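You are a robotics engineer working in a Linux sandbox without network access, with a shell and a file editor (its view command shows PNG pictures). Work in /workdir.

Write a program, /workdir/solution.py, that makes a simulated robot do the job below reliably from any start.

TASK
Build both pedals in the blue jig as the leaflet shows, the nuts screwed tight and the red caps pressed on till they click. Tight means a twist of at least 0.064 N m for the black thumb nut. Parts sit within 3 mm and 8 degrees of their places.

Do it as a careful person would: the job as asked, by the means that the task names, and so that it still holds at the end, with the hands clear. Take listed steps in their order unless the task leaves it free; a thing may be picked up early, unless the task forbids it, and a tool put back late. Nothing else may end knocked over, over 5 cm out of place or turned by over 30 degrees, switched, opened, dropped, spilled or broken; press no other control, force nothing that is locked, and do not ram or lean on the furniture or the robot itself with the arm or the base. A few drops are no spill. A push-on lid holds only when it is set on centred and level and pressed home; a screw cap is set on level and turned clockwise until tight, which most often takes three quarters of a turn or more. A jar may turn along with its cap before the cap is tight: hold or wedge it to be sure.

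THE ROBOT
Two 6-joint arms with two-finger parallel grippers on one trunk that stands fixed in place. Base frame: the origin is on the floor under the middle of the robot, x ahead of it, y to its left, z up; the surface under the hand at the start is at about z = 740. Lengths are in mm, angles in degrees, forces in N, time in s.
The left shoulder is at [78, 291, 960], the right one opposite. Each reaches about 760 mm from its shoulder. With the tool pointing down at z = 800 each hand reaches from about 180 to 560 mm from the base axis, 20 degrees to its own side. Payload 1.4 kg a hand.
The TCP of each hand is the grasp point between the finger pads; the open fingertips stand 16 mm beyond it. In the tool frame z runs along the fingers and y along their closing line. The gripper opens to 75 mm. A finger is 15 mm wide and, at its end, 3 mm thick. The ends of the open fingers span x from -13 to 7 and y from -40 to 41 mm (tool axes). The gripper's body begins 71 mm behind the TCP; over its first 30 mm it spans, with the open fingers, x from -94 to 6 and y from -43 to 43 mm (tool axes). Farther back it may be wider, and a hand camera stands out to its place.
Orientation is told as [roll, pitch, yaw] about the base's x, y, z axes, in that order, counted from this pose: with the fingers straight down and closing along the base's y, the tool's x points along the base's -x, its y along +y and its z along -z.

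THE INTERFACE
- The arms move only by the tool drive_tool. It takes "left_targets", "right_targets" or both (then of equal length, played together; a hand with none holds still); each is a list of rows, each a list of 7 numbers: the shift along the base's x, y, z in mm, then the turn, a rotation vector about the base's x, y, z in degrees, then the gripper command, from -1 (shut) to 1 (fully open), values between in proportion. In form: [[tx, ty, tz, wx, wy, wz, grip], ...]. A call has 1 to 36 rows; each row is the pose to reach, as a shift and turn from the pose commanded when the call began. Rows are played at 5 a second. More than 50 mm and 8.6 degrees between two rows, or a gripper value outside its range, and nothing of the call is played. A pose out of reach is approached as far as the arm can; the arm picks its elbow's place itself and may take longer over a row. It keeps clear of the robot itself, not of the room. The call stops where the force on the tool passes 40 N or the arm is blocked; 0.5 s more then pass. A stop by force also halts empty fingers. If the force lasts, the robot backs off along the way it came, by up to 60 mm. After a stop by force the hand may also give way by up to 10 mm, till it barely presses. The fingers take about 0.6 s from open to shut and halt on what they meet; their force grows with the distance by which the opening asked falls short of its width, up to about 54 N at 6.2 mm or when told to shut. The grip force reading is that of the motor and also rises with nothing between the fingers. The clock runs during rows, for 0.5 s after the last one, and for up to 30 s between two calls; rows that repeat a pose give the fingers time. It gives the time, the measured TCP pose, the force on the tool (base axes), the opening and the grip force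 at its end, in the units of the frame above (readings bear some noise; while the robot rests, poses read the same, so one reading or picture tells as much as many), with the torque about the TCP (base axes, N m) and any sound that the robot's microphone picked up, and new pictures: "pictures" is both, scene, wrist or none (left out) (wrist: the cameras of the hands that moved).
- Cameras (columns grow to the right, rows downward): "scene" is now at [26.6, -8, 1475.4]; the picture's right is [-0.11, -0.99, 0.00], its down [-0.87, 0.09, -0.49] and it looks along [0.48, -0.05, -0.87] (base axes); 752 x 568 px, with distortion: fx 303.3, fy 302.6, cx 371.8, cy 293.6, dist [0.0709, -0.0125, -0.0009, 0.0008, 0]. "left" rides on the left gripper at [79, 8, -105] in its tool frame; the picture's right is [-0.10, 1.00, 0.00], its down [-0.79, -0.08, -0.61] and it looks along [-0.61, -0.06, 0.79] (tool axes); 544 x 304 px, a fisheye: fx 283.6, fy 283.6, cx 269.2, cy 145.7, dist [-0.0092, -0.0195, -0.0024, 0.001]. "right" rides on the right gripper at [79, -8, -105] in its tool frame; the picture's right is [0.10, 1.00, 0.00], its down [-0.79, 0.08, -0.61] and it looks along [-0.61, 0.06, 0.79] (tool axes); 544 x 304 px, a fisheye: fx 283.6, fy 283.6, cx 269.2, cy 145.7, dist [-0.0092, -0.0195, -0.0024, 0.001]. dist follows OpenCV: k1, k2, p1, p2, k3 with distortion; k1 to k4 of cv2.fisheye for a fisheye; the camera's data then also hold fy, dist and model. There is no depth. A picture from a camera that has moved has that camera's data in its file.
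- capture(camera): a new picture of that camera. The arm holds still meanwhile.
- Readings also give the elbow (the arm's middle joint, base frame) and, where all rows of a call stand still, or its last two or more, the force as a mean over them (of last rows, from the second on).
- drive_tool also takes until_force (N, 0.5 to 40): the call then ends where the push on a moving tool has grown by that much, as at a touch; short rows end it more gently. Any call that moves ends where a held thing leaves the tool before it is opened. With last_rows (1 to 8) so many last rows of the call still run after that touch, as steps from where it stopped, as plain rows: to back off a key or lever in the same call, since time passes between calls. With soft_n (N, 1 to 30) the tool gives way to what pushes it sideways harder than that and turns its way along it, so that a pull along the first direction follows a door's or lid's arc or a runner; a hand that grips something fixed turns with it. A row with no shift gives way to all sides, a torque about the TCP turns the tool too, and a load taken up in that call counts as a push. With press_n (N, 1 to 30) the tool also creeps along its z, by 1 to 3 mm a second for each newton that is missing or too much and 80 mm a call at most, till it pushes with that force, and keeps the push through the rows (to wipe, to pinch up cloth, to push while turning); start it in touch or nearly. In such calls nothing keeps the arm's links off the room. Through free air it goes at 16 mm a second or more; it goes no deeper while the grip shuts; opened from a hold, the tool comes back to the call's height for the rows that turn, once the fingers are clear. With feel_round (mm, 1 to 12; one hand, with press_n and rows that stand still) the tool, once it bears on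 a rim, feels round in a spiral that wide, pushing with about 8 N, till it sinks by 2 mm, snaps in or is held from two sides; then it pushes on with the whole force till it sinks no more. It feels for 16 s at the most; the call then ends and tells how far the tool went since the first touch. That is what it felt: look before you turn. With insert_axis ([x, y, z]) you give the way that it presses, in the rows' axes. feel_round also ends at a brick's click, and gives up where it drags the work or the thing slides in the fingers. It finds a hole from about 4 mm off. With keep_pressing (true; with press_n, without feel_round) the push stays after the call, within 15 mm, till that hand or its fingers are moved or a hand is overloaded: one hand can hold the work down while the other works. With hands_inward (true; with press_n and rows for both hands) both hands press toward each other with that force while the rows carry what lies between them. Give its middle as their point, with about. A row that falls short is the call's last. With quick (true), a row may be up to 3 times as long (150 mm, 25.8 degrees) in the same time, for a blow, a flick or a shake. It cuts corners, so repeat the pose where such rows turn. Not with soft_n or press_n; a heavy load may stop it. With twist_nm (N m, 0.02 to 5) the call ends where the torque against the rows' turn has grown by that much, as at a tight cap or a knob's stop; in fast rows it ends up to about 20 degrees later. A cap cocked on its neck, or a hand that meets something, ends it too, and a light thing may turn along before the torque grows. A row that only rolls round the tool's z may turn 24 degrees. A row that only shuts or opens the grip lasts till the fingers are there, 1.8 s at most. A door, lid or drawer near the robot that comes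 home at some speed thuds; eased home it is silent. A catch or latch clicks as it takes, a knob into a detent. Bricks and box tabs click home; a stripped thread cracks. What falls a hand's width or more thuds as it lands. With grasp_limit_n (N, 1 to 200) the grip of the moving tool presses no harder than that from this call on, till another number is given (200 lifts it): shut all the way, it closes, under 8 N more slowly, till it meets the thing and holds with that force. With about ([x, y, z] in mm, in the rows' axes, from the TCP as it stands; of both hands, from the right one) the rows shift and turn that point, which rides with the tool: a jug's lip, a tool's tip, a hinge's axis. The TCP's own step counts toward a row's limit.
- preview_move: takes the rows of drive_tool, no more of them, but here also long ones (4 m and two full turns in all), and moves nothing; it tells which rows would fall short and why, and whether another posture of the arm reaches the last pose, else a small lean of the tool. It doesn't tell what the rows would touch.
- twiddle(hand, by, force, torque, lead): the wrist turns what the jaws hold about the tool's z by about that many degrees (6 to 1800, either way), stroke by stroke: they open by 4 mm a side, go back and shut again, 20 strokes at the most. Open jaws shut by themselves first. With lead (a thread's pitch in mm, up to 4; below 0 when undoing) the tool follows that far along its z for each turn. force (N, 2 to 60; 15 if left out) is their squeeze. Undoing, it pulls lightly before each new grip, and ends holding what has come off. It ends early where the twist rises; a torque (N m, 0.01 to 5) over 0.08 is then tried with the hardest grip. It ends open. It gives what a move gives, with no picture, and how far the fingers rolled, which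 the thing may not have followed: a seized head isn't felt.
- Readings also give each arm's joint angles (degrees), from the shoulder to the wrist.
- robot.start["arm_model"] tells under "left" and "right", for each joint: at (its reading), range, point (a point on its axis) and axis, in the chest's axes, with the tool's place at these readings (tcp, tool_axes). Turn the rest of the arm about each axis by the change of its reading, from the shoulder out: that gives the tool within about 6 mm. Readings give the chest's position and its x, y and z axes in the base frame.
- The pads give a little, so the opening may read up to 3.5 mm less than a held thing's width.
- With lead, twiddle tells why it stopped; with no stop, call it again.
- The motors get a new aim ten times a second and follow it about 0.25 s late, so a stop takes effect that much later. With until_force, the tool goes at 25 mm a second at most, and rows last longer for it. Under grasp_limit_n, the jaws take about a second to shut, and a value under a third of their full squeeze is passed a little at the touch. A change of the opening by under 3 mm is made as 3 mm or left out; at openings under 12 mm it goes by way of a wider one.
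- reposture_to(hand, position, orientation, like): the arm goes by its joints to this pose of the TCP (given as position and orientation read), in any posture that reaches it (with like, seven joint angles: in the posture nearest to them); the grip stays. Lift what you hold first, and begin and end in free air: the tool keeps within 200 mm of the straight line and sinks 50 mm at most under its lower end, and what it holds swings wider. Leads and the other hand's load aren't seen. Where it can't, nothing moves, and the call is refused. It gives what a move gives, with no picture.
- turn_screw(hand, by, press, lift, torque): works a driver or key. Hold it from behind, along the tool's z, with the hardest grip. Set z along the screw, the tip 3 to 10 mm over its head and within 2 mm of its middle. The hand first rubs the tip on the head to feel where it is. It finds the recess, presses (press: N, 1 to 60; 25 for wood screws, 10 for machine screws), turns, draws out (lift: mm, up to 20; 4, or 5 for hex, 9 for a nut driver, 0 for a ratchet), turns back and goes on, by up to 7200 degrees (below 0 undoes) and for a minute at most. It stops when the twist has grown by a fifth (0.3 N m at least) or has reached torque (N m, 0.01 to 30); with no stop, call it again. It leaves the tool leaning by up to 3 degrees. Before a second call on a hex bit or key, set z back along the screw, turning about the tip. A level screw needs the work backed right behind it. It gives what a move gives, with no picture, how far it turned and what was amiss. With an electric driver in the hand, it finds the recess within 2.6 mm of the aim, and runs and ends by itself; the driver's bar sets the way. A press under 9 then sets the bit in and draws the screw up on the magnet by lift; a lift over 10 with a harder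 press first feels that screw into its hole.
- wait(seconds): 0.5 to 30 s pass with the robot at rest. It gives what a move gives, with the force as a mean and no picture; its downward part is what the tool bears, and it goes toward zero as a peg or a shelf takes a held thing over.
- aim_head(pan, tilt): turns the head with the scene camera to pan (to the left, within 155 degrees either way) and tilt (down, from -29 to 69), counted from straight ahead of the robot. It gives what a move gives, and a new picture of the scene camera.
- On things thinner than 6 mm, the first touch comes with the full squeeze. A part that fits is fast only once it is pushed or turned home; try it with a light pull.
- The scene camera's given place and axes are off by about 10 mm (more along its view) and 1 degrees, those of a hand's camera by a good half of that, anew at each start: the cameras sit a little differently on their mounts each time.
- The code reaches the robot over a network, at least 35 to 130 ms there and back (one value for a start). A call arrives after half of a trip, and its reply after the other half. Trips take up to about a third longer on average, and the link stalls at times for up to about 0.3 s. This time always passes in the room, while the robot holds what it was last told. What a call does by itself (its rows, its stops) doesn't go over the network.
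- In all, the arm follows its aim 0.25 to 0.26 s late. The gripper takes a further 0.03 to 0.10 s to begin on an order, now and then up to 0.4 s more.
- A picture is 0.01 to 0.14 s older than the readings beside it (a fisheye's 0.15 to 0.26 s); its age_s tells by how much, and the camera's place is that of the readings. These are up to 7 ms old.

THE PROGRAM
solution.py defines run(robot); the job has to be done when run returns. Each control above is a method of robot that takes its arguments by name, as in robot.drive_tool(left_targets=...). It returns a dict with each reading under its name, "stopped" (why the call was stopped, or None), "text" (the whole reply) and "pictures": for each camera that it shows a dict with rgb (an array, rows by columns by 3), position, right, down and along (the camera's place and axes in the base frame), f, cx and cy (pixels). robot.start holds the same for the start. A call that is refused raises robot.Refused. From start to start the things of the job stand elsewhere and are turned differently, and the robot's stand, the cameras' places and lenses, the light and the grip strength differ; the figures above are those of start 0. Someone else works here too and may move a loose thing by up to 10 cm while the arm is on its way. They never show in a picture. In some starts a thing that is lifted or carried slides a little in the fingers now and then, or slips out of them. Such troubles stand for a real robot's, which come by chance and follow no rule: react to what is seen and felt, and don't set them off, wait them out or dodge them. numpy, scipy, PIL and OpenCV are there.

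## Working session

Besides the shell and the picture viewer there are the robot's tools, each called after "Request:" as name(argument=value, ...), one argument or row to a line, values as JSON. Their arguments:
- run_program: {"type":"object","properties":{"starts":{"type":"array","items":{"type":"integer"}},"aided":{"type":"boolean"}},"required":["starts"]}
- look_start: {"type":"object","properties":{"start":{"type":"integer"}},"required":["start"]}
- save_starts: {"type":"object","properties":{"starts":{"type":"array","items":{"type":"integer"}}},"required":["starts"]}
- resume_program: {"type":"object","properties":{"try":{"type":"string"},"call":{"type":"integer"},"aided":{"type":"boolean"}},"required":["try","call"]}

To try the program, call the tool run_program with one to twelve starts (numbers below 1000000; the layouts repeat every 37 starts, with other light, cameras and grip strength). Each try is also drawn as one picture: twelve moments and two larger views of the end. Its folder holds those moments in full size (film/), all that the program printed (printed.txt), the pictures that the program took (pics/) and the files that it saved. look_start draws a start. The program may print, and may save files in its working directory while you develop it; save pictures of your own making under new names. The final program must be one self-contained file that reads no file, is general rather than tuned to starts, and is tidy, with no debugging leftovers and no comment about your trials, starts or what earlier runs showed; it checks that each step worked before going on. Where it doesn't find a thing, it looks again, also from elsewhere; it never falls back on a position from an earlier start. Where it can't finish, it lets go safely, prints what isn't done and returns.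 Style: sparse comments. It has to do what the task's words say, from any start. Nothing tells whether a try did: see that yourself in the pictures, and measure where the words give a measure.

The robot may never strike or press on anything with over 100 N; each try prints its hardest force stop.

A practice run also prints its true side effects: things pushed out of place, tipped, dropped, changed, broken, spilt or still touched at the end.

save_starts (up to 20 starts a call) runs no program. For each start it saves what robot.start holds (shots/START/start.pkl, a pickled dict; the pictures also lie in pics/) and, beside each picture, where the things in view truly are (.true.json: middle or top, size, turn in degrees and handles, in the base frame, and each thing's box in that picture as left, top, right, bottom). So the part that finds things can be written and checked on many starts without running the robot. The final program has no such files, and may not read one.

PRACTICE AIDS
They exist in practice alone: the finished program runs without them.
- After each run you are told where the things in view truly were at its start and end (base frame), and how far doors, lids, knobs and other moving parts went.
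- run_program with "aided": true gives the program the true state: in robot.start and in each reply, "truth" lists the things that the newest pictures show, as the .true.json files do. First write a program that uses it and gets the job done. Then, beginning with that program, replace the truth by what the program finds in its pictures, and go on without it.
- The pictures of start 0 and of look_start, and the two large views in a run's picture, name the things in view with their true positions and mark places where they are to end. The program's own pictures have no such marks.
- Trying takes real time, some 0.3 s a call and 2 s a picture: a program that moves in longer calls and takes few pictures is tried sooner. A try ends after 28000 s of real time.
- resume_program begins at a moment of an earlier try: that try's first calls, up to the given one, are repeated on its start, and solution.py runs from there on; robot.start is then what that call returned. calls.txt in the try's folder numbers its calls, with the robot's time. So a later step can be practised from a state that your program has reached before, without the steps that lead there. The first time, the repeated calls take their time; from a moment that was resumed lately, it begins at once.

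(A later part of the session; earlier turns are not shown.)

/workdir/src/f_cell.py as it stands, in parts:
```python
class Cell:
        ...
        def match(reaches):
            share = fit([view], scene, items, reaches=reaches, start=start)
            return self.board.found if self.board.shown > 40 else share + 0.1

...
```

```bash
cd /workdir && cat > lg.sh <<'EOF'
#!/bin/bash
# lg.sh run_start [from-call to-call] : compact log
f=/workdir/runs/$1/log.txt
if [ -z "$2" ]; then grep -v -E '^  #|^    miss |checkpoint|^pick|^  shut|^later|^  STOP|  raised|  hunt|missing\?' $f | sed -E 's/ gap [0-9.]+ F/ F/; s/ to\[[-0-9. ]*\]//; s/ r[0-9]+\)/)/' | cut -c1-150
else awk -v a=$2 -v b=$3 '{ if (match($0,/[ (]c[0-9]+ /)) c=substr($0,RSTART+2,RLENGTH-3)+0; if (c>=a && c<=b) print }' $f | cut -c1-185; fi
EOF
chmod +x lg.sh; ./lg.sh 019_start4 | sed -n '32,175p'
```

```text
  lowered [1.0 1.2 19.7] F[1.9 1.2 2.6] lag[0.7 1.3 1.2]
  in seat seal [0.3 -0.3 0.5] 0.65 45 True
route large bearing r(45,20)(15,20) g[0.0 3.5] d16 1.2  (c122 t270)
  edge 96 at 89.6 [-0.4 0.2] F[-1.8 -1.9 0.3] lag[-0.2 -0.3 -0.2]
  lowered [2.0 1.0 15.4] F[2.3 0.9 1.9] lag[1.5 1.2 1.1]
  in seat large bearing [0.2 -0.6 0.6] 0.55 76 True
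route large bearing l(45,15)(-15,15) g[0.0 3.5] d16 1.2  (c141 t300)
  edge 96 at 90.2 [-0.4 0.9] F[-1.9 1.8 0.0] lag[-0.4 0.0 0.1]
  lowered [1.6 -0.3 17.6] F[-1.5 0.3 3.7] lag[1.0 -0.9 2.9]
  in seat large bearing [0.1 0.8 0.3] 0.64 76 True
route body l(-45,20)(-45,20) g[0.0 71.0] d0 0.3  (c157 t334)
  edge 96 at 88.7 [-1.3 0.5] F[3.6 -1.3 -0.2] lag[-0.9 0.7 -1.5]
  edge 89 at 81.8 [-1.7 0.4] F[4.3 -1.9 -0.5] lag[-1.3 0.5 -1.4]
  edge 10 at 6.4 [-0.7 0.1] F[1.3 -0.9 5.3] lag[-0.3 0.6 2.4]
  edge 7 at 7.0 [-0.3 -0.2] F[3.0 -0.7 9.4] lag[0.1 0.1 4.9]
  edge 7 at 6.7 [0.6 0.4] F[1.1 -0.5 7.0] lag[0.0 -0.4 4.6]
  edge 7 at 2.5 [0.1 0.2] F[-0.7 0.4 -0.2] lag[-0.6 0.5 1.4]
  lowered [0.2 0.0 0.3] F[-0.6 0.4 2.6] lag[0.3 0.5 1.8]
  in seat body [0.4 -0.0 0.5] 0.51 392 True
route body r(95,20)(45,25) g[0.0 71.0] d0 0.5  (c200 t396)
  edge 96 at 88.4 [-2.0 -0.7] F[3.1 1.2 -0.8] lag[-1.1 -1.3 -1.8]
  edge 89 at 81.6 [-1.7 -0.7] F[-0.7 -0.7 -1.5] lag[-1.0 -0.9 -1.4]
  edge 10 at 6.2 [-0.1 0.4] F[-1.1 -0.8 0.9] lag[-0.3 0.3 2.1]
  edge 7 at 6.3 [1.5 0.7] F[0.5 1.0 7.0] lag[1.2 1.9 4.4]
  edge 7 at 6.3 [0.5 -0.1] F[0.9 -0.1 4.8] lag[1.0 0.5 4.0]
  edge 7 at 6.4 [0.1 -0.3] F[-3.9 -2.2 4.4] lag[0.0 -0.4 3.7]
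  edge 7 at 6.4 [0.5 0.2] F[-5.4 -3.2 2.6] lag[1.3 0.5 4.1]
  edge 7 at 6.4 [1.1 0.5] F[-2.9 -1.2 4.3] lag[1.0 1.0 4.4]
  edge 7 at 6.9 [0.6 0.2] F[-0.9 -1.7 4.5] lag[0.2 1.2 4.6]
  edge 7 at 6.1 [1.8 0.6] F[0.7 0.0 5.6] lag[0.6 0.3 4.2]
  edge 7 at 3.4 [0.0 0.2] F[0.1 0.4 0.8] lag[0.8 0.8 2.3]
  lowered [0.4 0.2 -0.4] F[-3.3 -0.4 -0.2] lag[0.3 -0.0 1.0]
  in seat body [0.4 0.2 -0.1] 0.60 374 True
route small bearing r(15,15)(45,15) g[0.0 3.0] d12 1.1  (c291 t548)
  edge 22 at 17.0 [1.0 -0.3] F[0.2 -1.3 0.6] lag[0.4 1.0 0.9]
  edge 13 at 11.0 [0.6 -0.3] F[-0.4 -0.5 -0.1] lag[-0.0 0.8 0.3]
  lowered [0.7 0.1 11.1] F[-0.4 -0.5 -0.1] lag[-0.0 0.8 0.3]
  in seat small bearing [-0.2 -0.5 4.9] 0.72 77 True
TROUBLE the small bearing did not reach its seat (c313 t580)
route small bearing r(45,19)(45,15) g[0.0 3.0] d8 4.4  (c313 t580)
TROUBLE the fingers did not get the small bearing (c320 t599)
  in seat small bearing [0.1 -0.2 -1.0] 0.62 13 True
route small bearing l(15,15)(-45,15) g[0.0 3.0] d12 1.0  (c322 t600)
  edge 22 at 16.2 [-0.6 0.4] F[2.3 -0.7 0.5] lag[-0.7 0.0 0.1]
  edge 13 at 11.0 [0.5 0.3] F[0.5 -0.5 0.3] lag[0.2 -0.0 0.5]
  lowered [0.6 0.0 11.1] F[0.5 -0.5 0.3] lag[0.2 -0.0 0.5]
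  in seat small bearing [0.2 -0.0 5.3] 0.54 74 True
TROUBLE the small bearing did not reach its seat (c345 t636)
route small bearing l(-15,17)(0,15) g[0.0 3.0] d8 4.3  (c345 t636)
TROUBLE the fingers did not get the small bearing (c352 t658)
  in seat small bearing [0.0 0.0 -0.2] 0.58 13 True
route bush l(0,15)(0,15) g[0.0 4.0] d12 1.1  (c354 t661)
  edge 16 at 11.6 [0.0 0.5] F[-0.8 -0.4 1.9] lag[0.1 0.3 1.0]
  edge 7 at 11.9 [0.1 0.5] F[0.2 0.6 1.2] lag[0.1 0.3 1.2]
  edge 7 at 11.2 [-0.2 0.2] F[1.2 -0.2 1.0] lag[-0.5 -0.3 0.6]
  edge 7 at 10.5 [0.4 0.7] F[-1.4 2.6 -0.3] lag[-0.2 -0.0 0.6]
  edge 7 at 10.0 [-0.8 -0.2] F[2.5 -1.4 0.8] lag[-0.1 -0.3 -0.5]
  edge 7 at 11.8 [0.1 0.8] F[1.3 -0.7 0.3] lag[-0.1 -0.2 1.2]
  edge 7 at 12.5 [0.3 -0.4] F[0.1 -0.1 1.0] lag[0.2 -0.3 1.6]
  edge 7 at 11.6 [0.9 -0.3] F[-1.2 0.8 1.4] lag[-0.7 -0.4 1.2]
  edge 7 at 12.0 [-0.5 -0.6] F[-3.2 1.4 -0.7] lag[0.7 -0.2 0.8]
  edge 7 at 12.1 [0.9 0.1] F[-1.6 0.1 0.3] lag[0.1 -0.2 1.2]
  edge 7 at 12.6 [-0.2 -0.5] F[-2.2 2.0 0.0] lag[0.4 -0.0 1.5]
  edge 7 at 11.8 [2.1 -0.5] F[-5.0 1.4 -0.8] lag[0.1 0.3 1.3]
  edge 7 at 10.2 [-1.6 0.0] F[4.0 -1.3 -0.5] lag[0.3 -0.2 -0.4]
TROUBLE the bush does not go on (c459 t766)
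set down bush [50.0 0.0 0.0] [0.0 0.0 1.0] (c459 t766)
  down [0.1 -1.1 3.9][-0.4 -0.2 -0.2] F[-0.4 0.4 1.0] lag[0.3 -0.5 1.4]
  inspect bush [50.0 -1.1 10.0] -> [49.7 0.1 0.2] [-0.0 0.0 1.0] merit 1.13 (0.80 0.88 0.09) lead 0.30
route bush l(-135,-10)(75,-10) g[0.0 4.0] d7 5.3  (c470 t786)
  edge 16 at 10.2 [-0.4 -1.3] F[0.6 -0.6 0.9] lag[-0.3 -0.1 0.2]
  edge 7 at 4.7 [-0.1 -1.1] F[0.1 -0.6 -0.2] lag[-0.0 0.1 -0.1]
  lowered [-0.6 -1.0 5.4] F[0.1 -0.6 -0.2] lag[-0.0 0.1 -0.1]
  in seat bush [-0.3 -0.2 0.8] 0.36 45 True
route bush r(0,20)(0,20) g[0.0 4.0] d6 1.2  (c489 t827)
  edge 16 at 10.3 [0.1 0.2] F[0.4 0.6 0.8] lag[-0.1 0.4 0.3]
  edge 7 at 5.0 [0.4 0.1] F[-0.3 0.6 0.6] lag[0.1 0.4 0.6]
  lowered [0.3 0.3 5.0] F[-0.3 0.6 0.6] lag[0.1 0.4 0.6]
  in seat bush [-0.0 -0.1 -0.1] 0.64 24 True
route nut r(15,15)(45,15) g[0.0 5.5] d3 0.5  (c510 t860)
  first stroke [88] [-32]
  edge 8 at 6.0 [-0.4 0.1] F[3.2 1.5 6.1] lag[-0.1 -0.0 2.8]
  lowered [-0.5 0.1 5.1] F[3.4 1.2 6.2] lag[0.0 -0.7 3.6]
  in seat nut [0.2 -0.1 5.8] 0.82 51 True
tighten right (0,30) 108 -44 (c527 t889)
  stroke h 5.8 firm 0 stopped 0 after 160 F[-4.2 -3.9 0.3] lag[-0.2 0.6 -0.1] [5.0 0.0 2.0]
  stroke h 5.3 firm 0 stopped 0 after 160 F[-4.4 -3.9 1.2] lag[0.8 -0.4 1.5] [0.0 -3.0 4.0]
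  stroke h 4.8 firm 0 stopped 0 after 160 F[-4.3 -2.9 -0.2] lag[0.4 0.7 -0.9] [2.0 0.0 6.0]
  stroke h 4.5 firm 0 stopped 0 after 160 F[-3.3 -3.7 -0.8] lag[0.4 -0.4 0.3] [-2.0 -4.0 7.0]
  stroke h 3.9 firm 0 stopped 0 after 160 F[3.5 3.9 0.3] lag[0.6 0.7 1.0] [3.0 2.0 2.0]
  stroke h 3.7 firm 0 stopped 0 after 160 F[4.9 4.2 1.2] lag[0.6 0.4 -0.1] [-4.0 0.0 2.0]
  stroke h 3.1 firm 0 stopped 0 after 160 F[-4.1 -2.7 0.8] lag[0.6 -0.2 1.0] [-3.0 3.0 6.0]
  stroke h 2.7 firm 0 stopped 0 after 160 F[-4.1 -3.5 0.7] lag[0.3 -0.3 0.9] [-1.0 -1.0 5.0]
  stroke h 2.4 firm 0 stopped 0 after 160 F[-3.6 -4.5 0.1] lag[0.1 -0.0 0.4] [0.0 -1.0 2.0]
  stroke h 2.0 firm 0 stopped 0 after 160 F[-4.6 -3.4 0.4] lag[0.6 -0.3 0.8] [-1.0 -3.0 6.0]
  stroke h 1.4 firm 0 stopped 0 after 160 F[-4.1 -3.7 0.0] lag[0.4 -0.7 0.6] [3.0 1.0 4.0]
  stroke h 1.1 firm 0 stopped 0 after 160 F[-7.0 -6.6 0.1] lag[0.3 -0.1 -0.1] [0.0 -1.0 8.0]
  stroke h 0.6 firm 0 stopped 0 after 160 F[7.1 4.8 3.3] lag[0.5 0.3 0.9] [-5.0 6.0 4.0]
  stroke h 0.3 firm 0 stopped 1 after 72 F[-1.3 -0.6 0.2] lag[0.0 0.0 0.0] [-3.0 -3.0 -1.0]
  stroke h 0.0 firm 1 stopped 1 after 16 F[-5.0 -2.8 0.0] lag[0.0 0.0 0.0] [0.0 0.0 -5.0]
route nut l(15,15)(-15,15) g[0.0 5.5] d3 0.4  (c605 t1096)
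  first stroke [56] [-120]
  edge 8 at 5.8 [-0.4 -0.2] F[4.7 -3.4 5.7] lag[-0.6 -0.7 3.1]
  lowered [-0.2 0.3 5.0] F[1.1 -0.9 5.7] lag[-0.4 -0.4 3.6]
  in seat nut [-0.2 0.2 5.6] 0.86 52 True
tighten left (0,10) 72 -128 (c629 t1134)
  stroke h 5.2 firm 0 stopped 0 after 208 F[3.2 -1.3 3.2] lag[-0.3 0.6 0.9] [0.0 -1.0 5.0]
  stroke h 4.7 firm 0 stopped 0 after 208 F[3.5 -1.8 -0.9] lag[0.0 0.4 -1.2] [-2.0 -4.0 -1.0]
  stroke h 4.1 firm 0 stopped 0 after 208 F[3.8 -0.9 2.1] lag[0.3 1.1 1.1] [2.0 3.0 5.0]
  stroke h 3.6 firm 0 stopped 0 after 208 F[4.8 -2.0 3.0] lag[-0.1 0.4 0.6] [-1.0 2.0 0.0]
  stroke h 3.1 firm 0 stopped 0 after 208 F[5.0 -1.8 0.0] lag[0.2 0.8 -0.2] [1.0 1.0 8.0]
  stroke h 2.5 firm 0 stopped 0 after 208 F[8.2 -3.7 0.4] lag[0.5 1.0 -0.2] [9.0 1.0 7.0]
  stroke h 1.9 firm 0 stopped 0 after 208 F[2.9 -0.9 2.7] lag[-0.4 -0.1 0.7] [1.0 -2.0 -2.0]
  stroke h 1.4 firm 0 stopped 0 after 208 F[4.4 -2.0 2.4] lag[-0.2 1.1 0.8] [8.0 6.0 1.0]
  stroke h 1.0 firm 0 stopped 0 after 208 F[3.4 -1.3 -0.9] lag[0.4 1.2 -0.3] [3.0 -2.0 5.0]
  stroke h 0.5 firm 0 stopped 1 after 192 F[-3.2 2.4 -0.4] lag[0.0 0.0 0.0] [-3.0 -3.0 -1.0]
  stroke h 0.1 firm 1 stopped 1 after 16 F[-0.5 -0.2 0.6] lag[0.0 0.0 0.0] [2.0 0.0 -5.0]
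route cap l(0,15)(-15,15) g[0.0 15.0] d0 0.1  (c687 t1307)
  edge 23 at 16.8 [-0.0 -0.4] F[-1.7 0.4 -0.4] lag[0.2 0.4 -0.3]
  lowered [-0.4 -0.1 9.9] F[-2.5 1.1 -1.3] lag[-0.3 0.2 0.8]
  press 5 [-0.2 0.3 -0.1][-0.0 0.1 0.3] F[1.9 -2.1 5.9] lag[2.3 0.1 3.8] 
  press 8 [-0.0 0.6 -0.9][0.1 0.2 0.4] F[-0.2 0.3 7.1] lag[3.2 -1.0 5.4] 
  press 11 [-0.0 0.4 -1.4][-0.1 0.0 0.3] F[-2.4 1.0 9.6] lag[4.7 -0.8 7.3] 
  press 14 [0.2 0.6 -2.0][0.0 -0.1 0.4] F[-1.8 1.0 12.4] lag[5.6 -2.1 9.1] 
  press 17 [0.7 0.3 -2.5][0.0 -0.0 0.2] F[-5.3 2.1 13.9] lag[7.6 -2.3 11.0] 
  press 20 [-1.5 0.7 -5.3][0.4 0.8 0.3] F[-3.8 1.7 13.3] lag[7.1 -2.7 10.5] 
  press 23 [-1.6 0.3 -8.2][0.2 0.5 0.3] F[2.5 -0.6 14.5] lag[7.2 -3.2 9.9] 
  TEXT c709 heard: snap
  press 26 [-1.9 0.6 -9.5][0.1 0.3 0.3] F[2.6 -1.0 15.7] lag[7.1 -3.3 11.0] snap
  press 29 [-1.1 0.5 -10.3][0.3 0.4 0.3] F[-3.4 2.2 17.2] lag[7.9 -3.4 12.5] snap
  in seat cap [0.2 -0.1 -0.4] 0.63 63 True
route cap r(0,-15)(-75,-15) g[0.0 15.0] d0 2.9  (c714 t1345)
  edge 23 at 18.0 [0.5 -0.6] F[-1.5 -0.2 0.2] lag[0.2 0.5 1.0]
  lowered [-0.0 -0.4 8.5] F[3.8 1.7 -0.3] lag[-0.4 0.2 -0.5]
  press 5 [-0.9 0.1 -0.7][0.2 0.4 -0.0] F[3.1 1.0 5.1] lag[-0.1 2.8 3.9] 
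  press 8 [-1.0 -0.1 -1.4][0.1 0.5 0.0] F[1.0 0.5 5.9] lag[0.1 3.7 6.0] 
  press 11 [-2.0 0.3 -2.0][0.1 0.5 -0.0] F[1.7 0.6 8.9] lag[-1.0 5.5 8.2] 
  press 14 [-2.5 0.6 -2.5][0.3 0.5 -0.0] F[3.1 -0.7 11.4] lag[-1.8 6.7 10.5] 
  press 17 [-2.3 0.4 -2.8][0.1 0.8 -0.2] F[-3.2 -2.7 10.8] lag[-2.5 8.0 12.9] 
  press 20 [-2.4 0.9 -3.6][0.3 0.7 -0.1] F[-1.5 -2.0 13.8] lag[-3.2 9.6 14.9] 
  press 23 [-2.4 0.9 -3.9][0.3 0.7 -0.2] F[-1.0 -2.3 15.3] lag[-4.2 11.6 17.5] 
  press 26 [-1.9 1.5 -4.1][0.6 0.4 -0.1] F[1.3 -1.0 18.1] lag[-4.2 13.4 20.0] 
  press 29 [-1.3 1.6 -4.6][0.6 0.3 -0.2] F[0.8 -0.4 19.7] lag[-4.1 15.9 22.3] 
  press 32 [-1.3 1.4 -5.9][0.5 0.4 -0.3] F[0.1 -1.7 20.5] lag[-4.6 18.6 23.8] 
```

```bash
cd /workdir && ./lg.sh 019_start4 | sed -n '176,230p'; echo ======; ./lg.sh 019_start0 | grep -v -E '^  stroke h [1-5]|lowered|inspect' | sed -n '2,200p' | awk '/edge 7 at/{n++; if(n>3 && n%4) next} !/edge 7 at/{n=0} {print}' | grep -v -E 'edge (16|11|5|96|89|100) at'
```

```text
  TEXT c740 heard: snap
  press 35 [1.7 -1.4 -12.2][-0.9 -0.0 -0.2] F[-0.1 0.0 16.8] lag[-2.3 18.9 20.3] snap
  in seat cap [0.1 -0.3 -0.8] 0.77 50 True
route reflector r(0,15)(0,15) g[0.0 53.0] d10 0.8  (c744 t1393)
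  edge 52 at 47.0 [0.6 -0.1] F[2.5 0.9 1.1] lag[0.5 0.1 0.8]
  lowered [0.9 0.0 10.9] F[-0.4 -0.2 0.6] lag[0.5 0.2 2.2]
  in seat reflector [0.0 0.0 0.0] 0.30 112 False
  in seat reflector [0.2 0.1 -0.4] 0.69 16 True
route reflector r(0,25)(0,25) g[0.0 53.0] d10 1.3  (c766 t1425)
  edge 52 at 45.8 [0.7 0.1] F[1.2 1.1 0.2] lag[0.5 0.5 -0.3]
  lowered [1.3 0.9 9.6] F[-0.4 -0.2 1.3] lag[1.2 0.8 1.0]
  in seat reflector [0.2 0.4 0.1] 0.32 65 True
route reflector l(0,15)(0,15) g[0.0 53.0] d10 0.9  (c783 t1450)
  edge 52 at 46.5 [0.3 -0.3] F[1.7 -1.1 1.5] lag[0.0 -0.3 0.3]
  lowered [0.3 -0.2 10.4] F[0.7 0.3 1.6] lag[0.0 -0.3 1.6]
  in seat reflector [-0.0 -0.0 0.0] 0.30 72 False
  in seat reflector [0.0 -0.0 0.3] 0.97 12 True
route reflector l(0,15)(0,15) g[0.0 53.0] d10 0.6  (c809 t1490)
  edge 52 at 46.4 [-0.3 0.6] F[0.7 0.0 0.8] lag[-0.3 0.6 0.3]
  lowered [0.2 0.6 9.6] F[-0.8 -0.2 0.0] lag[-0.1 0.4 1.0]
  in seat reflector [0.0 0.0 0.0] 0.30 71 False
  in seat reflector [-0.0 0.5 -0.8] 0.73 19 True
END [] (c830 t1523)
======
route spindle r(30,10)(30,10) g[0.0 60.0] d0 0.0  (c29 t85)
  in seat spindle [-0.2 -0.1 0.3] 0.94 90 True
route spindle l(0,15)(0,15) g[0.0 60.0] d0 0.0  (c46 t136)
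  in seat spindle [-0.4 -0.0 0.1] 0.86 106 True
route seal l(45,20)(-60,20) g[0.0 2.0] d20 1.3  (c67 t170)
  in seat seal [-0.2 -0.4 8.1] 0.67 0 True
TROUBLE the seal did not reach its seat (c84 t200)
route seal l(30,36)(-75,30) g[0.0 2.0] d12 2.3  (c84 t200)
  in seat seal [-0.0 -0.1 -0.2] 0.69 49 True
route seal r(-45,20)(15,20) g[0.0 2.0] d20 1.3  (c101 t233)
  in seat seal [0.1 -0.2 -0.3] 0.63 44 True
route large bearing r(45,20)(15,20) g[0.0 3.5] d16 1.2  (c117 t265)
  in seat large bearing [-0.0 0.0 -0.0] 0.63 82 True
route large bearing l(-45,20)(0,20) g[0.0 3.5] d16 1.2  (c136 t294)
  in seat large bearing [-0.1 -0.0 -0.1] 0.69 74 True
route body l(-45,20)(-45,20) g[0.0 71.0] d0 0.6  (c152 t326)
  edge 10 at 7.3 [-0.1 -0.4] F[2.2 -0.5 4.2] lag[-0.3 0.4 2.5]
  edge 7 at 6.9 [0.4 -0.0] F[1.3 -1.5 7.3] lag[0.4 0.5 5.0]
  edge 7 at 7.2 [-0.4 -0.2] F[-0.2 0.6 6.9] lag[-0.9 -0.2 5.1]
  edge 7 at 7.3 [0.1 -0.5] F[1.0 -1.2 8.6] lag[-0.3 0.3 5.4]
  edge 7 at 6.9 [0.1 -0.4] F[0.8 0.2 6.1] lag[0.4 0.3 4.7]
  edge 7 at 7.0 [-0.2 0.1] F[1.3 -1.1 5.9] lag[0.8 -0.5 5.0]
  edge 7 at 6.8 [0.8 -0.2] F[-4.8 3.6 1.9] lag[2.0 -1.3 4.8]
TROUBLE the body does not go on (c259 t494)
set down body [50.0 0.0 0.0] [0.0 0.0 1.0] (c259 t494)
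  down [2.8 -1.6 0.1][-0.5 -0.5 -0.1] F[-0.5 0.9 2.0] lag[1.8 -1.2 2.6]
route body l(1,25)(0,25) g[0.0 71.0] d0 0.7  (c272 t518)
  edge 10 at 6.9 [0.4 0.7] F[1.3 -1.4 4.6] lag[0.1 0.0 2.6]
  edge 7 at 1.0 [-0.1 -0.3] F[-5.9 4.7 -2.3] lag[0.0 0.6 0.1]
  in seat body [0.5 0.0 0.1] 0.64 450 True
route body r(36,20)(45,20) g[0.0 71.0] d0 0.4  (c302 t567)
  edge 10 at 6.1 [0.0 -0.3] F[1.7 0.3 3.7] lag[0.1 -0.2 2.0]
  edge 7 at 6.2 [0.2 -0.0] F[1.6 -0.4 7.1] lag[0.1 -0.0 4.5]
  edge 7 at 6.3 [-0.5 -0.0] F[0.8 0.1 6.2] lag[-0.8 0.1 4.4]
  edge 7 at 3.9 [0.3 0.1] F[-0.6 0.4 1.6] lag[-0.6 0.4 2.4]
  in seat body [0.1 0.2 0.0] 0.51 370 True
route small bearing r(15,15)(30,15) g[0.0 3.0] d12 1.0  (c345 t644)
  edge 22 at 16.7 [1.0 0.0] F[3.2 2.0 -0.1] lag[0.4 1.1 0.5]
  edge 13 at 10.7 [0.9 -0.0] F[1.1 0.8 0.5] lag[0.5 0.4 0.4]
  in seat small bearing [-0.1 -0.3 5.6] 0.48 77 True
TROUBLE the small bearing did not reach its seat (c363 t671)
route small bearing r(-30,21)(60,20) g[0.0 3.0] d12 3.1  (c363 t671)
    SLID [-4.2 -0.2 3.5][0.2 4.6 0.9] 0.43
  edge 22 at 22.2 [5.8 -0.6] F[-0.1 0.5 5.3] lag[5.0 2.3 4.5]
  edge 22 at 22.3 [6.2 -0.3] F[0.9 0.3 7.1] lag[5.5 2.6 5.1]
  edge 22 at 21.8 [6.4 0.1] F[4.0 1.1 7.9] lag[4.8 2.8 5.3]
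  edge 22 at 16.7 [-1.0 -0.1] F[0.0 0.5 0.7] lag[-0.6 0.3 0.5]
  edge 13 at 12.6 [0.2 -0.1] F[0.3 -0.4 1.4] lag[-0.1 0.3 1.7]
    SLID [-0.1 0.1 1.5][-0.2 6.9 -0.3] 0.41
  edge 13 at 10.6 [-0.6 0.8] F[-1.2 -1.2 -0.2] lag[-0.4 -0.7 -0.4]
  in seat small bearing [0.2 -0.1 5.1] 0.62 45 True
TROUBLE the small bearing did not reach its seat (c415 t736)
route small bearing r(30,16)(45,15) g[0.0 3.0] d8 4.2  (c415 t736)
TROUBLE the fingers did not get the small bearing (c424 t754)
  in seat small bearing [0.2 -0.1 5.3] 0.41 37 True
route small bearing l(-30,30)(-30,30) g[0.0 3.0] d8 5.3  (c426 t755)
  edge 22 at 16.0 [-0.2 0.2] F[-1.2 2.1 -0.1] lag[0.3 0.7 -0.1]
  edge 13 at 7.8 [0.1 0.1] F[-3.5 4.0 -1.0] lag[-0.1 -0.2 0.8]
  in seat small bearing [-0.1 0.0 0.0] 0.71 28 True
route small bearing l(15,15)(-45,15) g[0.0 3.0] d12 1.0  (c448 t797)
  edge 22 at 16.0 [-0.5 0.3] F[1.6 -1.6 0.2] lag[-0.1 0.7 -0.2]
  edge 13 at 12.7 [0.3 0.5] F[-0.1 -0.2 0.0] lag[0.2 -0.0 1.7]
  edge 13 at 11.1 [0.8 0.6] F[4.4 -3.1 4.1] lag[0.6 -0.2 0.9]
  in seat small bearing [0.0 0.3 5.3] 0.61 125 True
TROUBLE the small bearing did not reach its seat (c479 t837)
route small bearing l(-30,18)(-45,15) g[0.0 3.0] d12 3.8  (c479 t837)
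TROUBLE the fingers did not get the small bearing (c486 t854)
  in seat small bearing [0.0 0.0 -0.0] 0.62 13 True
route bush l(0,15)(-45,15) g[0.0 4.0] d6 1.1  (c488 t856)
  edge 7 at 6.1 [0.2 0.3] F[-0.9 0.1 0.4] lag[-0.1 -0.4 1.0]
  edge 7 at 5.6 [0.5 -0.1] F[-1.8 0.8 0.5] lag[0.4 0.1 0.3]
  in seat bush [0.1 0.2 0.1] 0.54 22 True
route bush r(0,15)(0,15) g[0.0 4.0] d6 1.1  (c509 t885)
  edge 7 at 6.8 [0.4 0.2] F[0.3 -0.2 3.3] lag[0.3 -0.2 1.8]
  edge 7 at 6.8 [0.6 -0.2] F[-0.9 -1.2 1.6] lag[0.6 -0.2 1.7]
  edge 7 at 6.8 [0.4 -0.4] F[3.3 1.2 4.9] lag[-0.1 -0.5 1.8]
  edge 7 at 6.8 [0.4 -0.2] F[-0.1 0.3 3.0] lag[0.8 0.7 1.8]
  edge 7 at 6.8 [-0.3 -0.2] F[1.1 1.0 4.2] lag[1.1 -0.2 2.2]
  edge 7 at 6.9 [-0.1 -0.4] F[2.8 1.5 2.7] lag[1.8 1.0 2.0]
TROUBLE the bush does not go on (c623 t1004)
set down bush [50.0 0.0 0.0] [0.0 0.0 1.0] (c623 t1004)
  down [-0.3 -0.3 5.8][-0.3 0.0 -0.1] F[-1.8 -2.4 6.1] lag[-0.0 -0.9 2.4]
route bush l(0,30)(-45,30) g[0.0 4.0] d2 5.5  (c634 t1024)
  edge 7 at 2.3 [-0.6 0.4] F[0.1 -0.2 0.6] lag[-0.2 0.6 1.3]
  in seat bush [-0.1 -0.1 -0.1] 0.50 24 True
route nut r(15,15)(15,15) g[0.0 5.5] d3 0.4  (c654 t1064)
  first stroke [96] [-48]
  edge 8 at 5.9 [0.1 -0.1] F[2.0 1.8 4.8] lag[0.3 -0.7 3.3]
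  in seat nut [-0.0 -0.2 5.6] 0.83 51 True
tighten right (0,20) 108 -52 (c678 t1102)
  stroke h 0.9 firm 0 stopped 0 after 168 F[-5.8 -3.9 0.1] lag[-0.4 -0.7 0.5] [3.0 1.0 3.0]
  stroke h 0.5 firm 0 stopped 0 after 168 F[-6.9 -4.9 0.6] lag[-0.0 -0.2 -0.1] [-2.0 0.0 0.0]
  stroke h 0.1 firm 0 stopped 1 after 104 F[0.7 0.5 0.6] lag[0.0 0.0 0.0] [-8.0 2.0 -10.0]
  stroke h -0.1 firm 1 stopped 1 after 24 F[-3.9 -1.3 -0.4] lag[0.0 0.0 0.0] [-1.0 1.0 -6.0]
route nut l(15,15)(-45,15) g[0.0 5.5] d3 0.5  (c751 t1297)
  first stroke [28] [-100]
  edge 8 at 6.4 [-0.2 0.4] F[4.2 -3.8 6.8] lag[0.1 0.8 2.7]
  in seat nut [-0.0 0.0 5.8] 0.79 48 True
tighten left (0,20) 44 -108 (c775 t1334)
  stroke h 6.1 firm 0 stopped 0 after 160 F[-8.1 4.0 -0.6] lag[0.1 0.1 -0.4] [0.0 -7.0 4.0]
  stroke h 0.7 firm 0 stopped 1 after 64 F[-1.3 0.2 0.9] lag[0.0 0.0 0.0] [-3.0 -1.0 -2.0]
  stroke h 0.5 firm 1 stopped 1 after 16 F[-3.8 3.0 0.1] lag[0.0 0.0 0.0] [-3.0 -3.0 -4.0]
route cap l(15,15)(-30,15) g[0.0 15.0] d0 0.3  (c853 t1537)
  edge 23 at 18.1 [0.4 -0.2] F[-4.3 2.5 -1.1] lag[0.6 0.4 1.1]
  press 5 [0.1 -0.2 0.3][-0.0 -0.1 0.1] F[3.5 -3.4 6.3] lag[2.1 -1.2 4.4] 
  press 8 [-0.1 -0.4 -0.2][-0.0 -0.0 0.1] F[2.6 -1.9 8.4] lag[3.0 -2.3 6.4] 
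  press 11 [-0.0 -0.4 -0.6][0.1 0.2 0.1] F[-0.6 0.6 9.6] lag[4.4 -2.9 8.4] 
  press 14 [-0.8 -0.6 -1.4][-0.3 -0.1 0.0] F[2.2 -1.8 13.8] lag[4.8 -4.0 10.1] 
  press 17 [-0.7 -0.9 -1.9][-0.2 0.2 0.0] F[-3.9 2.2 14.4] lag[4.9 -6.4 12.2] 
  press 20 [-1.3 -1.6 -2.7][-0.5 0.4 -0.0] F[2.0 -2.0 19.4] lag[5.4 -7.6 13.7] 
  press 23 [-1.2 -1.7 -3.4][-0.5 0.5 -0.1] F[-2.3 0.2 19.5] lag[5.7 -9.5 15.5] 
  press 26 [-1.5 -1.1 -4.0][-0.4 0.4 -0.0] F[-2.1 0.6 21.6] lag[5.4 -11.3 17.3] 
  press 29 [-2.5 -0.1 -5.5][-0.1 0.7 -0.0] F[-0.8 -0.5 23.5] lag[4.7 -11.5 18.3] 
  press 32 [-2.1 0.3 -6.5][-0.0 0.5 0.0] F[-1.4 -0.7 26.3] lag[4.3 -12.1 19.7] 
  press 35 [-1.9 0.3 -8.2][0.2 0.8 -0.1] F[-2.2 0.9 27.2] lag[4.1 -12.8 20.4] 
  in seat cap [0.5 -0.9 0.6] 0.87 63 True
route cap r(-1,-10)(-60,-10) g[0.0 15.0] d0 > r(-60,50)(-105,-40) g[0.0 15.0] d0 to[45.0 -250.0] > r(15,15)(30,15) g[0.0 15.0] d0 to[149.8 -64.0] 14.0
set down cap [51.8 -261.7 13.0] [-0.5 0.9 0.0] (c890 t1601)
  down [0.8 0.2 -0.6][-0.6 -0.1 0.3] F[0.0 -0.2 2.4] lag[0.8 -0.3 1.7]
route cap r(-61,52)(-105,-40) g[0.0 15.0] d0 > r(15,15)(30,15) g[0.0 15.0] d0 to[149.8 -64.0] 8.8  (c902 t1625)
set down cap [45.0 -250.0 0.0] [0.0 0.0 1.0] (c909 t1635)
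  down [0.9 1.5 -0.5][0.2 -0.1 0.2] F[0.0 0.5 3.3] lag[0.8 1.1 2.0]
route cap r(30,15)(30,15) g[0.0 15.0] d0 0.2  (c922 t1664)
  edge 23 at 18.2 [0.4 0.3] F[0.7 1.1 0.3] lag[0.3 0.3 1.1]
  press 5 [0.2 -0.2 -0.1][0.3 0.0 0.1] F[1.8 0.8 6.0] lag[2.1 1.7 3.4] 
  press 8 [-0.1 0.4 -0.4][0.2 0.1 0.2] F[-2.9 -1.2 5.8] lag[3.2 2.8 5.1] 
  press 11 [0.3 0.2 -0.9][0.1 -0.1 0.3] F[-4.9 -2.8 7.4] lag[4.9 3.5 6.6] 
  press 14 [0.7 0.5 -1.1][0.0 0.2 0.3] F[0.5 0.3 11.6] lag[6.9 4.5 8.5] 
  press 17 [1.4 0.9 -1.5][0.4 -0.5 0.2] F[3.7 3.1 14.0] lag[9.6 5.8 10.1] 
  press 20 [1.4 1.2 -2.3][0.3 -0.3 0.2] F[2.6 1.4 17.2] lag[11.7 7.6 11.3] 
  press 23 [1.4 1.1 -3.2][0.1 -0.3 0.3] F[-3.0 -0.7 18.4] lag[14.1 9.0 12.5] 
  press 26 [0.9 0.9 -3.6][0.2 -0.5 0.3] F[1.9 0.6 20.2] lag[16.5 8.9 14.0] 
  TEXT c945 heard: snap
  press 29 [-3.3 -1.5 -7.8][-0.5 0.9 0.1] F[-0.7 -0.4 17.2] lag[14.0 8.4 12.2] snap
  press 32 [-2.8 -1.3 -8.1][-0.5 0.9 0.0] F[-1.3 0.6 20.1] lag[13.6 8.2 14.1] snap
  in seat cap [0.2 0.2 -0.4] 0.62 63 True
route reflector r(0,15)(0,15) g[0.0 53.0] d10 0.6  (c950 t1703)
  edge 52 at 45.9 [0.5 -0.5] F[-8.2 -2.9 -1.0] lag[0.3 0.4 -0.1]
  in seat reflector [-1.0 -0.4 1.5] 0.37 109 True
route reflector r(0,20)(0,20) g[0.0 53.0] d10 1.0  (c965 t1726)
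  edge 52 at 45.8 [0.7 -0.4] F[0.8 1.0 1.1] lag[0.4 0.1 -0.3]
  in seat reflector [0.2 0.2 0.0] 0.36 112 True
route reflector l(0,20)(0,20) g[0.0 53.0] d10 1.2  (c980 t1747)
    SLID [-0.0 0.2 -0.6][0.4 -3.1 1.4] 0.82
  edge 52 at 45.0 [0.3 0.2] F[3.5 -3.0 0.8] lag[0.4 -0.0 -1.2]
  in seat reflector [-0.5 -0.3 -0.1] 0.43 108 True
route reflector l(0,15)(0,15) g[0.0 53.0] d10 0.7  (c1003 t1783)
  edge 52 at 46.6 [0.0 0.2] F[0.1 -1.5 1.0] lag[0.1 0.4 0.6]
  in seat reflector [0.0 0.0 0.0] 0.30 102 False
  in seat reflector [-0.3 0.0 -1.0] 0.72 19 True
END [] (c1024 t1816)
```

```bash
cd /workdir && ./lg.sh 019_start1 | grep -v -E 'inspect' | awk '/edge 7 at/{n++; if(n>2 && n%4) next} !/edge 7 at/{n=0} {print}' | grep -v -E 'edge (16|11|5|96|89|100) at' | head -75; echo =====;  ./lg.sh 019_start19 | grep -v -E 'edge (16|11|5|96|89|100) at' | tail -n +8
```

```text
base [327.1 -82.4 752.0] -0.5
route spindle r(20,10)(20,10) g[0.0 60.0] d0 0.0  (c27 t68)
  lowered [0.5 -0.1 0.9] F[0.9 0.6 3.3] lag[0.4 0.1 2.1]
  in seat spindle [-0.5 -0.3 0.0] 0.94 117 True
route spindle l(20,15)(-40,15) g[0.0 60.0] d0 0.0  (c54 t108)
  lowered [0.6 -0.1 -0.7] F[-4.0 2.0 -0.4] lag[0.3 -0.6 0.7]
  in seat spindle [-0.3 0.4 -0.1] 0.80 83 True
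route seal l(45,20)(-30,20) g[0.0 2.0] d20 1.3  (c76 t144)
  lowered [0.2 0.1 19.6] F[-0.9 0.2 1.1] lag[0.2 0.0 1.1]
  in seat seal [-0.2 -0.2 9.2] 0.43 0 True
TROUBLE the seal did not reach its seat (c91 t171)
route seal l(-30,35)(-30,35) g[0.0 2.0] d8 2.3  (c91 t171)
  lowered [0.4 0.4 8.1] F[-0.7 0.3 3.7] lag[0.0 -0.0 1.8]
  in seat seal [0.0 0.0 0.0] 0.30 0 False
  in seat seal [0.2 0.3 -0.3] 0.88 33 True
route seal r(45,20)(15,20) g[0.0 2.0] d20 1.3  (c108 t200)
  lowered [-0.5 0.1 19.6] F[0.5 0.6 0.6] lag[-0.5 -0.8 0.9]
  in seat seal [0.2 -0.6 -0.1] 0.57 45 True
route large bearing r(45,15)(15,15) g[0.0 3.5] d16 1.2  (c124 t232)
  lowered [2.3 0.8 17.4] F[-2.8 -1.3 3.5] lag[1.6 1.5 2.5]
  in seat large bearing [0.1 -0.7 0.5] 0.64 77 True
route large bearing l(-135,20)(-30,20) g[0.0 3.5] d16 1.2  (c139 t260)
  lowered [-0.8 0.4 15.1] F[0.6 0.2 0.5] lag[-0.9 -0.1 0.6]
  in seat large bearing [0.1 0.2 0.5] 0.57 80 True
route body l(52,25)(-45,25) g[0.0 71.0] d0 0.7  (c161 t298)
  edge 10 at 6.2 [-0.3 0.2] F[2.9 -1.6 4.0] lag[-0.5 -0.1 2.1]
  edge 7 at 7.0 [0.2 0.1] F[2.2 -1.1 6.8] lag[-0.0 -0.7 4.7]
  edge 7 at 7.0 [0.5 -0.2] F[-3.9 3.2 4.5] lag[-0.1 -0.8 4.5]
  edge 7 at 4.9 [-0.6 -0.4] F[0.9 -0.2 2.1] lag[-0.6 -0.9 2.7]
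  lowered [-0.3 -0.2 -0.2] F[-2.9 2.2 0.8] lag[-0.2 0.1 1.3]
  in seat body [-0.0 0.1 0.3] 0.53 354 True
route body r(-101,20)(0,20) g[0.0 71.0] d0 0.4  (c212 t374)
  edge 10 at 6.9 [-0.1 1.0] F[4.2 1.1 5.6] lag[-0.1 -0.1 2.8]
  edge 7 at 6.8 [0.4 0.9] F[1.0 1.2 7.7] lag[0.3 0.2 5.3]
  edge 7 at 6.8 [-0.1 0.0] F[0.7 0.8 7.3] lag[-0.4 0.4 4.5]
  edge 7 at 6.8 [-0.8 -0.4] F[1.3 0.4 8.5] lag[-0.4 0.5 4.9]
  edge 7 at 6.8 [-0.3 -0.9] F[2.1 0.6 7.1] lag[0.8 0.4 4.7]
  edge 7 at 6.7 [-0.5 -0.5] F[0.9 0.6 7.3] lag[1.3 0.4 4.6]
TROUBLE the body does not go on (c338 t588)
set down body [50.0 0.0 0.0] [0.0 0.0 1.0] (c338 t588)
  down [1.1 0.3 0.2][0.2 0.2 -0.1] F[0.6 0.1 2.1] lag[1.4 0.3 2.6]
route body r(-45,20)(45,20) g[0.0 71.0] d0 0.4  (c355 t634)
  edge 10 at 6.2 [-0.2 0.1] F[2.8 0.6 4.4] lag[-0.6 0.8 2.1]
  edge 7 at 6.2 [0.1 0.1] F[3.6 -0.5 8.6] lag[0.2 0.2 4.6]
  edge 7 at 6.3 [0.0 0.6] F[-4.1 -0.9 5.5] lag[-0.0 -0.2 4.2]
  edge 7 at 6.1 [-0.5 -0.4] F[-0.4 0.0 4.9] lag[-0.0 -0.2 3.9]
  edge 7 at 6.1 [-0.2 0.5] F[2.4 1.0 4.4] lag[1.1 0.3 3.9]
  edge 7 at 5.9 [-0.0 -0.6] F[0.2 0.0 5.2] lag[1.7 1.0 4.2]
TROUBLE the body does not go on (c479 t849)
set down body [50.0 0.0 0.0] [0.0 0.0 1.0] (c479 t849)
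  down [-0.1 -0.3 -0.4][-0.2 0.2 0.0] F[0.9 1.5 3.3] lag[1.1 -0.7 2.4]
route body r(-18,25)(75,25) g[0.0 71.0] d0 1.1  (c496 t893)
  edge 10 at 6.4 [-0.4 -0.0] F[-0.7 0.9 1.6] lag[-0.4 -0.4 2.2]
  edge 7 at 6.6 [0.2 -0.1] F[4.6 1.4 7.8] lag[0.1 0.4 4.1]
  edge 7 at 6.6 [0.4 0.1] F[0.9 -0.2 6.6] lag[0.4 -0.0 4.7]
  edge 7 at 6.7 [-0.1 -0.4] F[1.8 0.3 8.2] lag[0.7 0.6 4.8]
  edge 7 at 6.7 [-1.2 0.2] F[2.0 0.7 7.6] lag[0.0 0.0 4.7]
  edge 7 at 6.5 [-0.8 0.5] F[-3.1 -1.0 5.0] lag[1.2 -0.0 4.2]
TROUBLE the body does not go on (c613 t1100)
set down body [50.0 0.0 0.0] [0.0 0.0 1.0] (c613 t1100)
  down [-0.1 -1.0 -0.2][-0.5 -0.0 0.0] F[1.2 1.8 4.8] lag[0.4 -1.3 2.6]
route body r(76,20)(-15,20) g[0.0 71.0] d0 1.3  (c629 t1143)
  edge 10 at 6.4 [0.9 -0.5] F[2.2 1.0 4.2] lag[0.4 0.3 2.2]
  edge 7 at 6.8 [1.7 -0.8] F[-0.3 -0.5 5.7] lag[2.8 -0.1 4.1]
  edge 7 at 7.0 [1.5 -0.3] F[1.5 1.3 7.0] lag[3.0 -0.8 4.5]
  edge 7 at 6.9 [1.2 0.5] F[1.7 1.5 5.9] lag[2.0 0.1 5.0]
  edge 7 at 6.7 [1.2 -0.2] F[0.7 0.3 4.1] lag[2.7 -0.4 4.4]
  edge 7 at 6.8 [0.8 -0.2] F[-0.2 -0.8 2.5] lag[3.0 -0.2 4.2]
TROUBLE the body does not go on (c755 t1349)
set down body [50.0 0.0 0.0] [0.0 0.0 1.0] (c755 t1349)
  down [1.2 0.7 -0.2][0.2 0.4 -0.3] F[0.0 0.9 2.3] lag[1.6 0.1 2.4]
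route body r(46,30)(-45,30) g[0.0 71.0] d0 1.8  (c771 t1389)
  edge 10 at 6.2 [0.7 0.3] F[0.0 1.1 2.4] lag[0.6 -0.0 2.0]
  edge 7 at 6.2 [-0.1 -0.5] F[0.7 1.6 5.9] lag[0.1 -0.5 4.2]
  edge 7 at 6.6 [0.2 -1.0] F[0.0 1.6 6.9] lag[0.2 -0.4 4.2]
=====
  in seat spindle [-0.5 -0.2 0.0] 0.93 59 True
route spindle l(40,15)(-20,15) g[0.0 60.0] d0 0.2  (c46 t99)
  lowered [-0.5 0.1 0.1] F[3.2 -1.4 3.2] lag[-0.2 0.8 1.3]
  in seat spindle [-0.3 0.1 0.4] 0.89 100 True
route seal l(45,20)(-30,20) g[0.0 2.0] d20 1.3  (c71 t138)
  lowered [0.1 0.2 19.6] F[-3.8 1.7 0.3] lag[0.4 -0.0 1.2]
  in seat seal [0.1 0.1 -0.4] 0.85 45 True
route seal r(45,25)(30,25) g[0.0 2.0] d16 1.6  (c86 t166)
  lowered [1.5 1.2 16.3] F[-1.0 -1.0 2.6] lag[1.6 1.0 1.4]
  in seat seal [0.5 -0.2 0.6] 0.60 48 True
route large bearing r(0,25)(30,25) g[0.0 3.5] d12 1.4  (c110 t205)
  lowered [0.3 -0.2 12.0] F[-0.3 0.4 -0.2] lag[-0.4 0.6 1.0]
  in seat large bearing [0.1 0.2 -0.3] 0.53 62 True
route large bearing l(45,20)(-30,20) g[0.0 3.5] d16 1.2  (c127 t234)
  lowered [0.0 0.3 15.1] F[-1.0 1.1 0.2] lag[0.3 0.6 0.6]
  in seat large bearing [0.0 0.1 0.3] 0.62 83 True
route body l(0,30)(0,30) g[0.0 71.0] d0 1.1  (c145 t269)
  edge 10 at 7.4 [1.1 0.3] F[-1.4 0.0 3.9] lag[0.9 -1.0 2.3]
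  edge 7 at 7.2 [1.7 -0.1] F[0.8 -0.9 7.0] lag[2.1 -1.5 4.6]
  edge 7 at 7.2 [1.4 0.8] F[-2.0 1.2 6.3] lag[1.0 -0.4 4.5]
  edge 7 at 7.2 [1.2 0.0] F[-1.5 0.5 6.3] lag[0.9 0.7 4.8]
  edge 7 at 2.6 [-0.1 0.2] F[1.5 -0.2 0.3] lag[-0.1 -0.8 1.3]
  lowered [0.2 -0.7 0.5] F[-2.9 1.6 -0.1] lag[0.4 0.3 1.9]
  in seat body [-0.5 -0.1 0.4] 0.63 433 True
route body r(26,35)(45,35) g[0.0 71.0] d0 1.8  (c201 t355)
  edge 10 at 6.1 [-0.6 -0.3] F[-2.1 -1.1 0.4] lag[-0.5 0.1 2.1]
  edge 7 at 4.4 [0.5 0.2] F[2.0 1.0 0.8] lag[0.2 0.4 2.8]
  lowered [-0.2 -0.0 0.0] F[-2.9 -1.3 -0.9] lag[-0.6 0.9 1.5]
  in seat body [0.0 0.1 -0.1] 0.59 362 True
route small bearing r(15,25)(30,25) g[0.0 3.0] d12 1.7  (c233 t413)
  edge 22 at 14.2 [1.0 0.2] F[1.3 0.6 0.5] lag[1.1 0.0 -1.8]
  edge 13 at 9.2 [1.9 0.2] F[2.2 0.8 2.1] lag[2.0 0.3 -1.4]
  lowered [1.6 1.1 9.2] F[2.2 0.8 2.1] lag[2.0 0.3 -1.4]
  in seat small bearing [0.0 -0.0 0.0] 0.30 58 False
  in seat small bearing [0.1 -0.1 0.0] 0.41 31 True
route small bearing l(0,20)(-30,20) g[0.0 3.0] d12 1.2  (c251 t442)
  edge 22 at 18.1 [0.9 -0.2] F[-1.1 0.0 0.7] lag[0.8 -0.2 1.9]
    SLID [-1.5 0.1 0.5][-0.1 -10.6 0.5] 0.53
  edge 13 at 11.9 [1.7 -0.1] F[1.6 -0.4 -0.4] lag[0.7 -0.0 1.4]
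  TEXT c271 left hand out of reach, approached as far as the arm can: row 2 (row 2: the arm can't take that pose from this posture; short by 1.0 mm an
  TEXT c279 left hand out of reach, approached as far as the arm can: row 5 (row 5: the arm can't take that pose from this posture; short by 3.0 mm an
  edge 13 at 21.4 [-3.5 -0.3] F[4.6 -1.9 2.0] lag[-5.0 1.3 9.9]
  TEXT c285 left hand out of reach, approached as far as the arm can: row 2 (row 2: the arm can't take that pose from this posture; short by 3.0 mm an
  TEXT c289 left hand out of reach, approached as far as the arm can: row 1 (row 1: the arm can't take that pose from this posture; short by 4.0 mm an
  edge 13 at 17.8 [-9.7 -0.7] F[-0.2 -0.3 0.4] lag[-10.4 4.2 6.6]
  TEXT c298 left hand out of reach, approached as far as the arm can: row 4 (row 4: the arm can't take that pose from this posture; short by 6.0 mm an
  edge 13 at 2.0 [-9.8 0.5] F[2.9 -1.6 5.0] lag[-10.7 4.4 -6.0]
  lowered [-8.7 4.5 2.0] F[2.9 -1.6 5.0] lag[-10.7 4.4 -6.0]
  in seat small bearing [0.0 0.0 0.0] 0.30 70 False
TROUBLE the left hand did not get through: None (c306 t522)
  in seat small bearing [0.0 0.0 0.0] 0.30 31 False
  in seat small bearing [-0.0 -0.0 4.8] 0.34 24 True
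route small bearing l(-45,20)(-30,20) g[0.0 3.0] d12 4.3  (c312 t529)
TROUBLE the small bearing is not where it was (c314 t538)
  in seat small bearing [-0.0 0.1 5.9] 0.33 32 True
route small bearing l(0,20)(-30,20) g[0.0 3.0] d12 4.4  (c316 t540)
TROUBLE the small bearing is not where it was (c318 t548)
  in seat small bearing [-0.0 0.1 6.0] 0.33 32 True
route small bearing l(90,-25)(-135,-25) g[0.0 3.0] d12 5.6  (c320 t551)
TROUBLE the small bearing is not where it was (c323 t566)
  in seat small bearing [-0.0 0.1 6.1] 0.37 32 True
route small bearing l(0,20)(-30,20) g[0.0 3.0] d12 6.3  (c326 t575)
TROUBLE the fingers did not get the small bearing (c333 t593)
  in seat small bearing [-0.1 0.0 6.0] 0.31 32 True
route small bearing l(30,40)(-75,40) g[0.0 3.0] d8 6.8  (c335 t596)
TROUBLE the small bearing is not where it was (c337 t606)
END ['bush', 'bush', 'small bearing', 'nut', 'nut', 'reflector', 'reflector', 'reflector', 'reflector', 'cap', 'cap'] (c338 t611)
```

```bash
cd /workdir && ls bak bak/*/ | head -50; grep -n -i -B3 -A22 'def stir\|def toe' -r bak dev --include=*.py | cut -d- -f3- | cut -c1-220 | head -70; grep -i -h -A3 'stir\|toe' runs/01[0-6]*/log.txt runs/01[0-6]*/printed.txt 2>/dev/null | cut -c1-170 | head -50
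```

```text
bak:
0439.tgz
src_0541
src_0630
src_0715

bak/src_0541/:
a_geometry.py
b_model.py
c_vision.py
d_arm.py
e_plan.py
f_cell.py
g_find.py
h_work.py

bak/src_0630/:
a_geometry.py
b_model.py
c_vision.py
d_arm.py
e_plan.py
f_cell.py
g_find.py
h_work.py

bak/src_0715/:
a_geometry.py
b_model.py
c_vision.py
d_arm.py
e_plan.py
f_cell.py
g_find.py
h_work.py
i_steps.py
z_run.py
    hand.drive([hand.pose.shifted(Z * rise)], pace=10, loose=True)


bak/src_0630/h_work.py:96:def toe_pose(point, R):
    """The tool's pose that puts the lowest corner of the fingertips at a point."""
    return Pose(point - R @ TOES[(TOES @ R[2]).argmin()], R)

    hand.drive([hand.pose.shifted(Z * rise)], pace=10, loose=True)


bak/src_0541/h_work.py:96:def toe_pose(point, R):
    """The tool's pose that puts the lowest corner of the fingertips at a point."""
    return Pose(point - R @ TOES[(TOES @ R[2]).argmin()], R)
```

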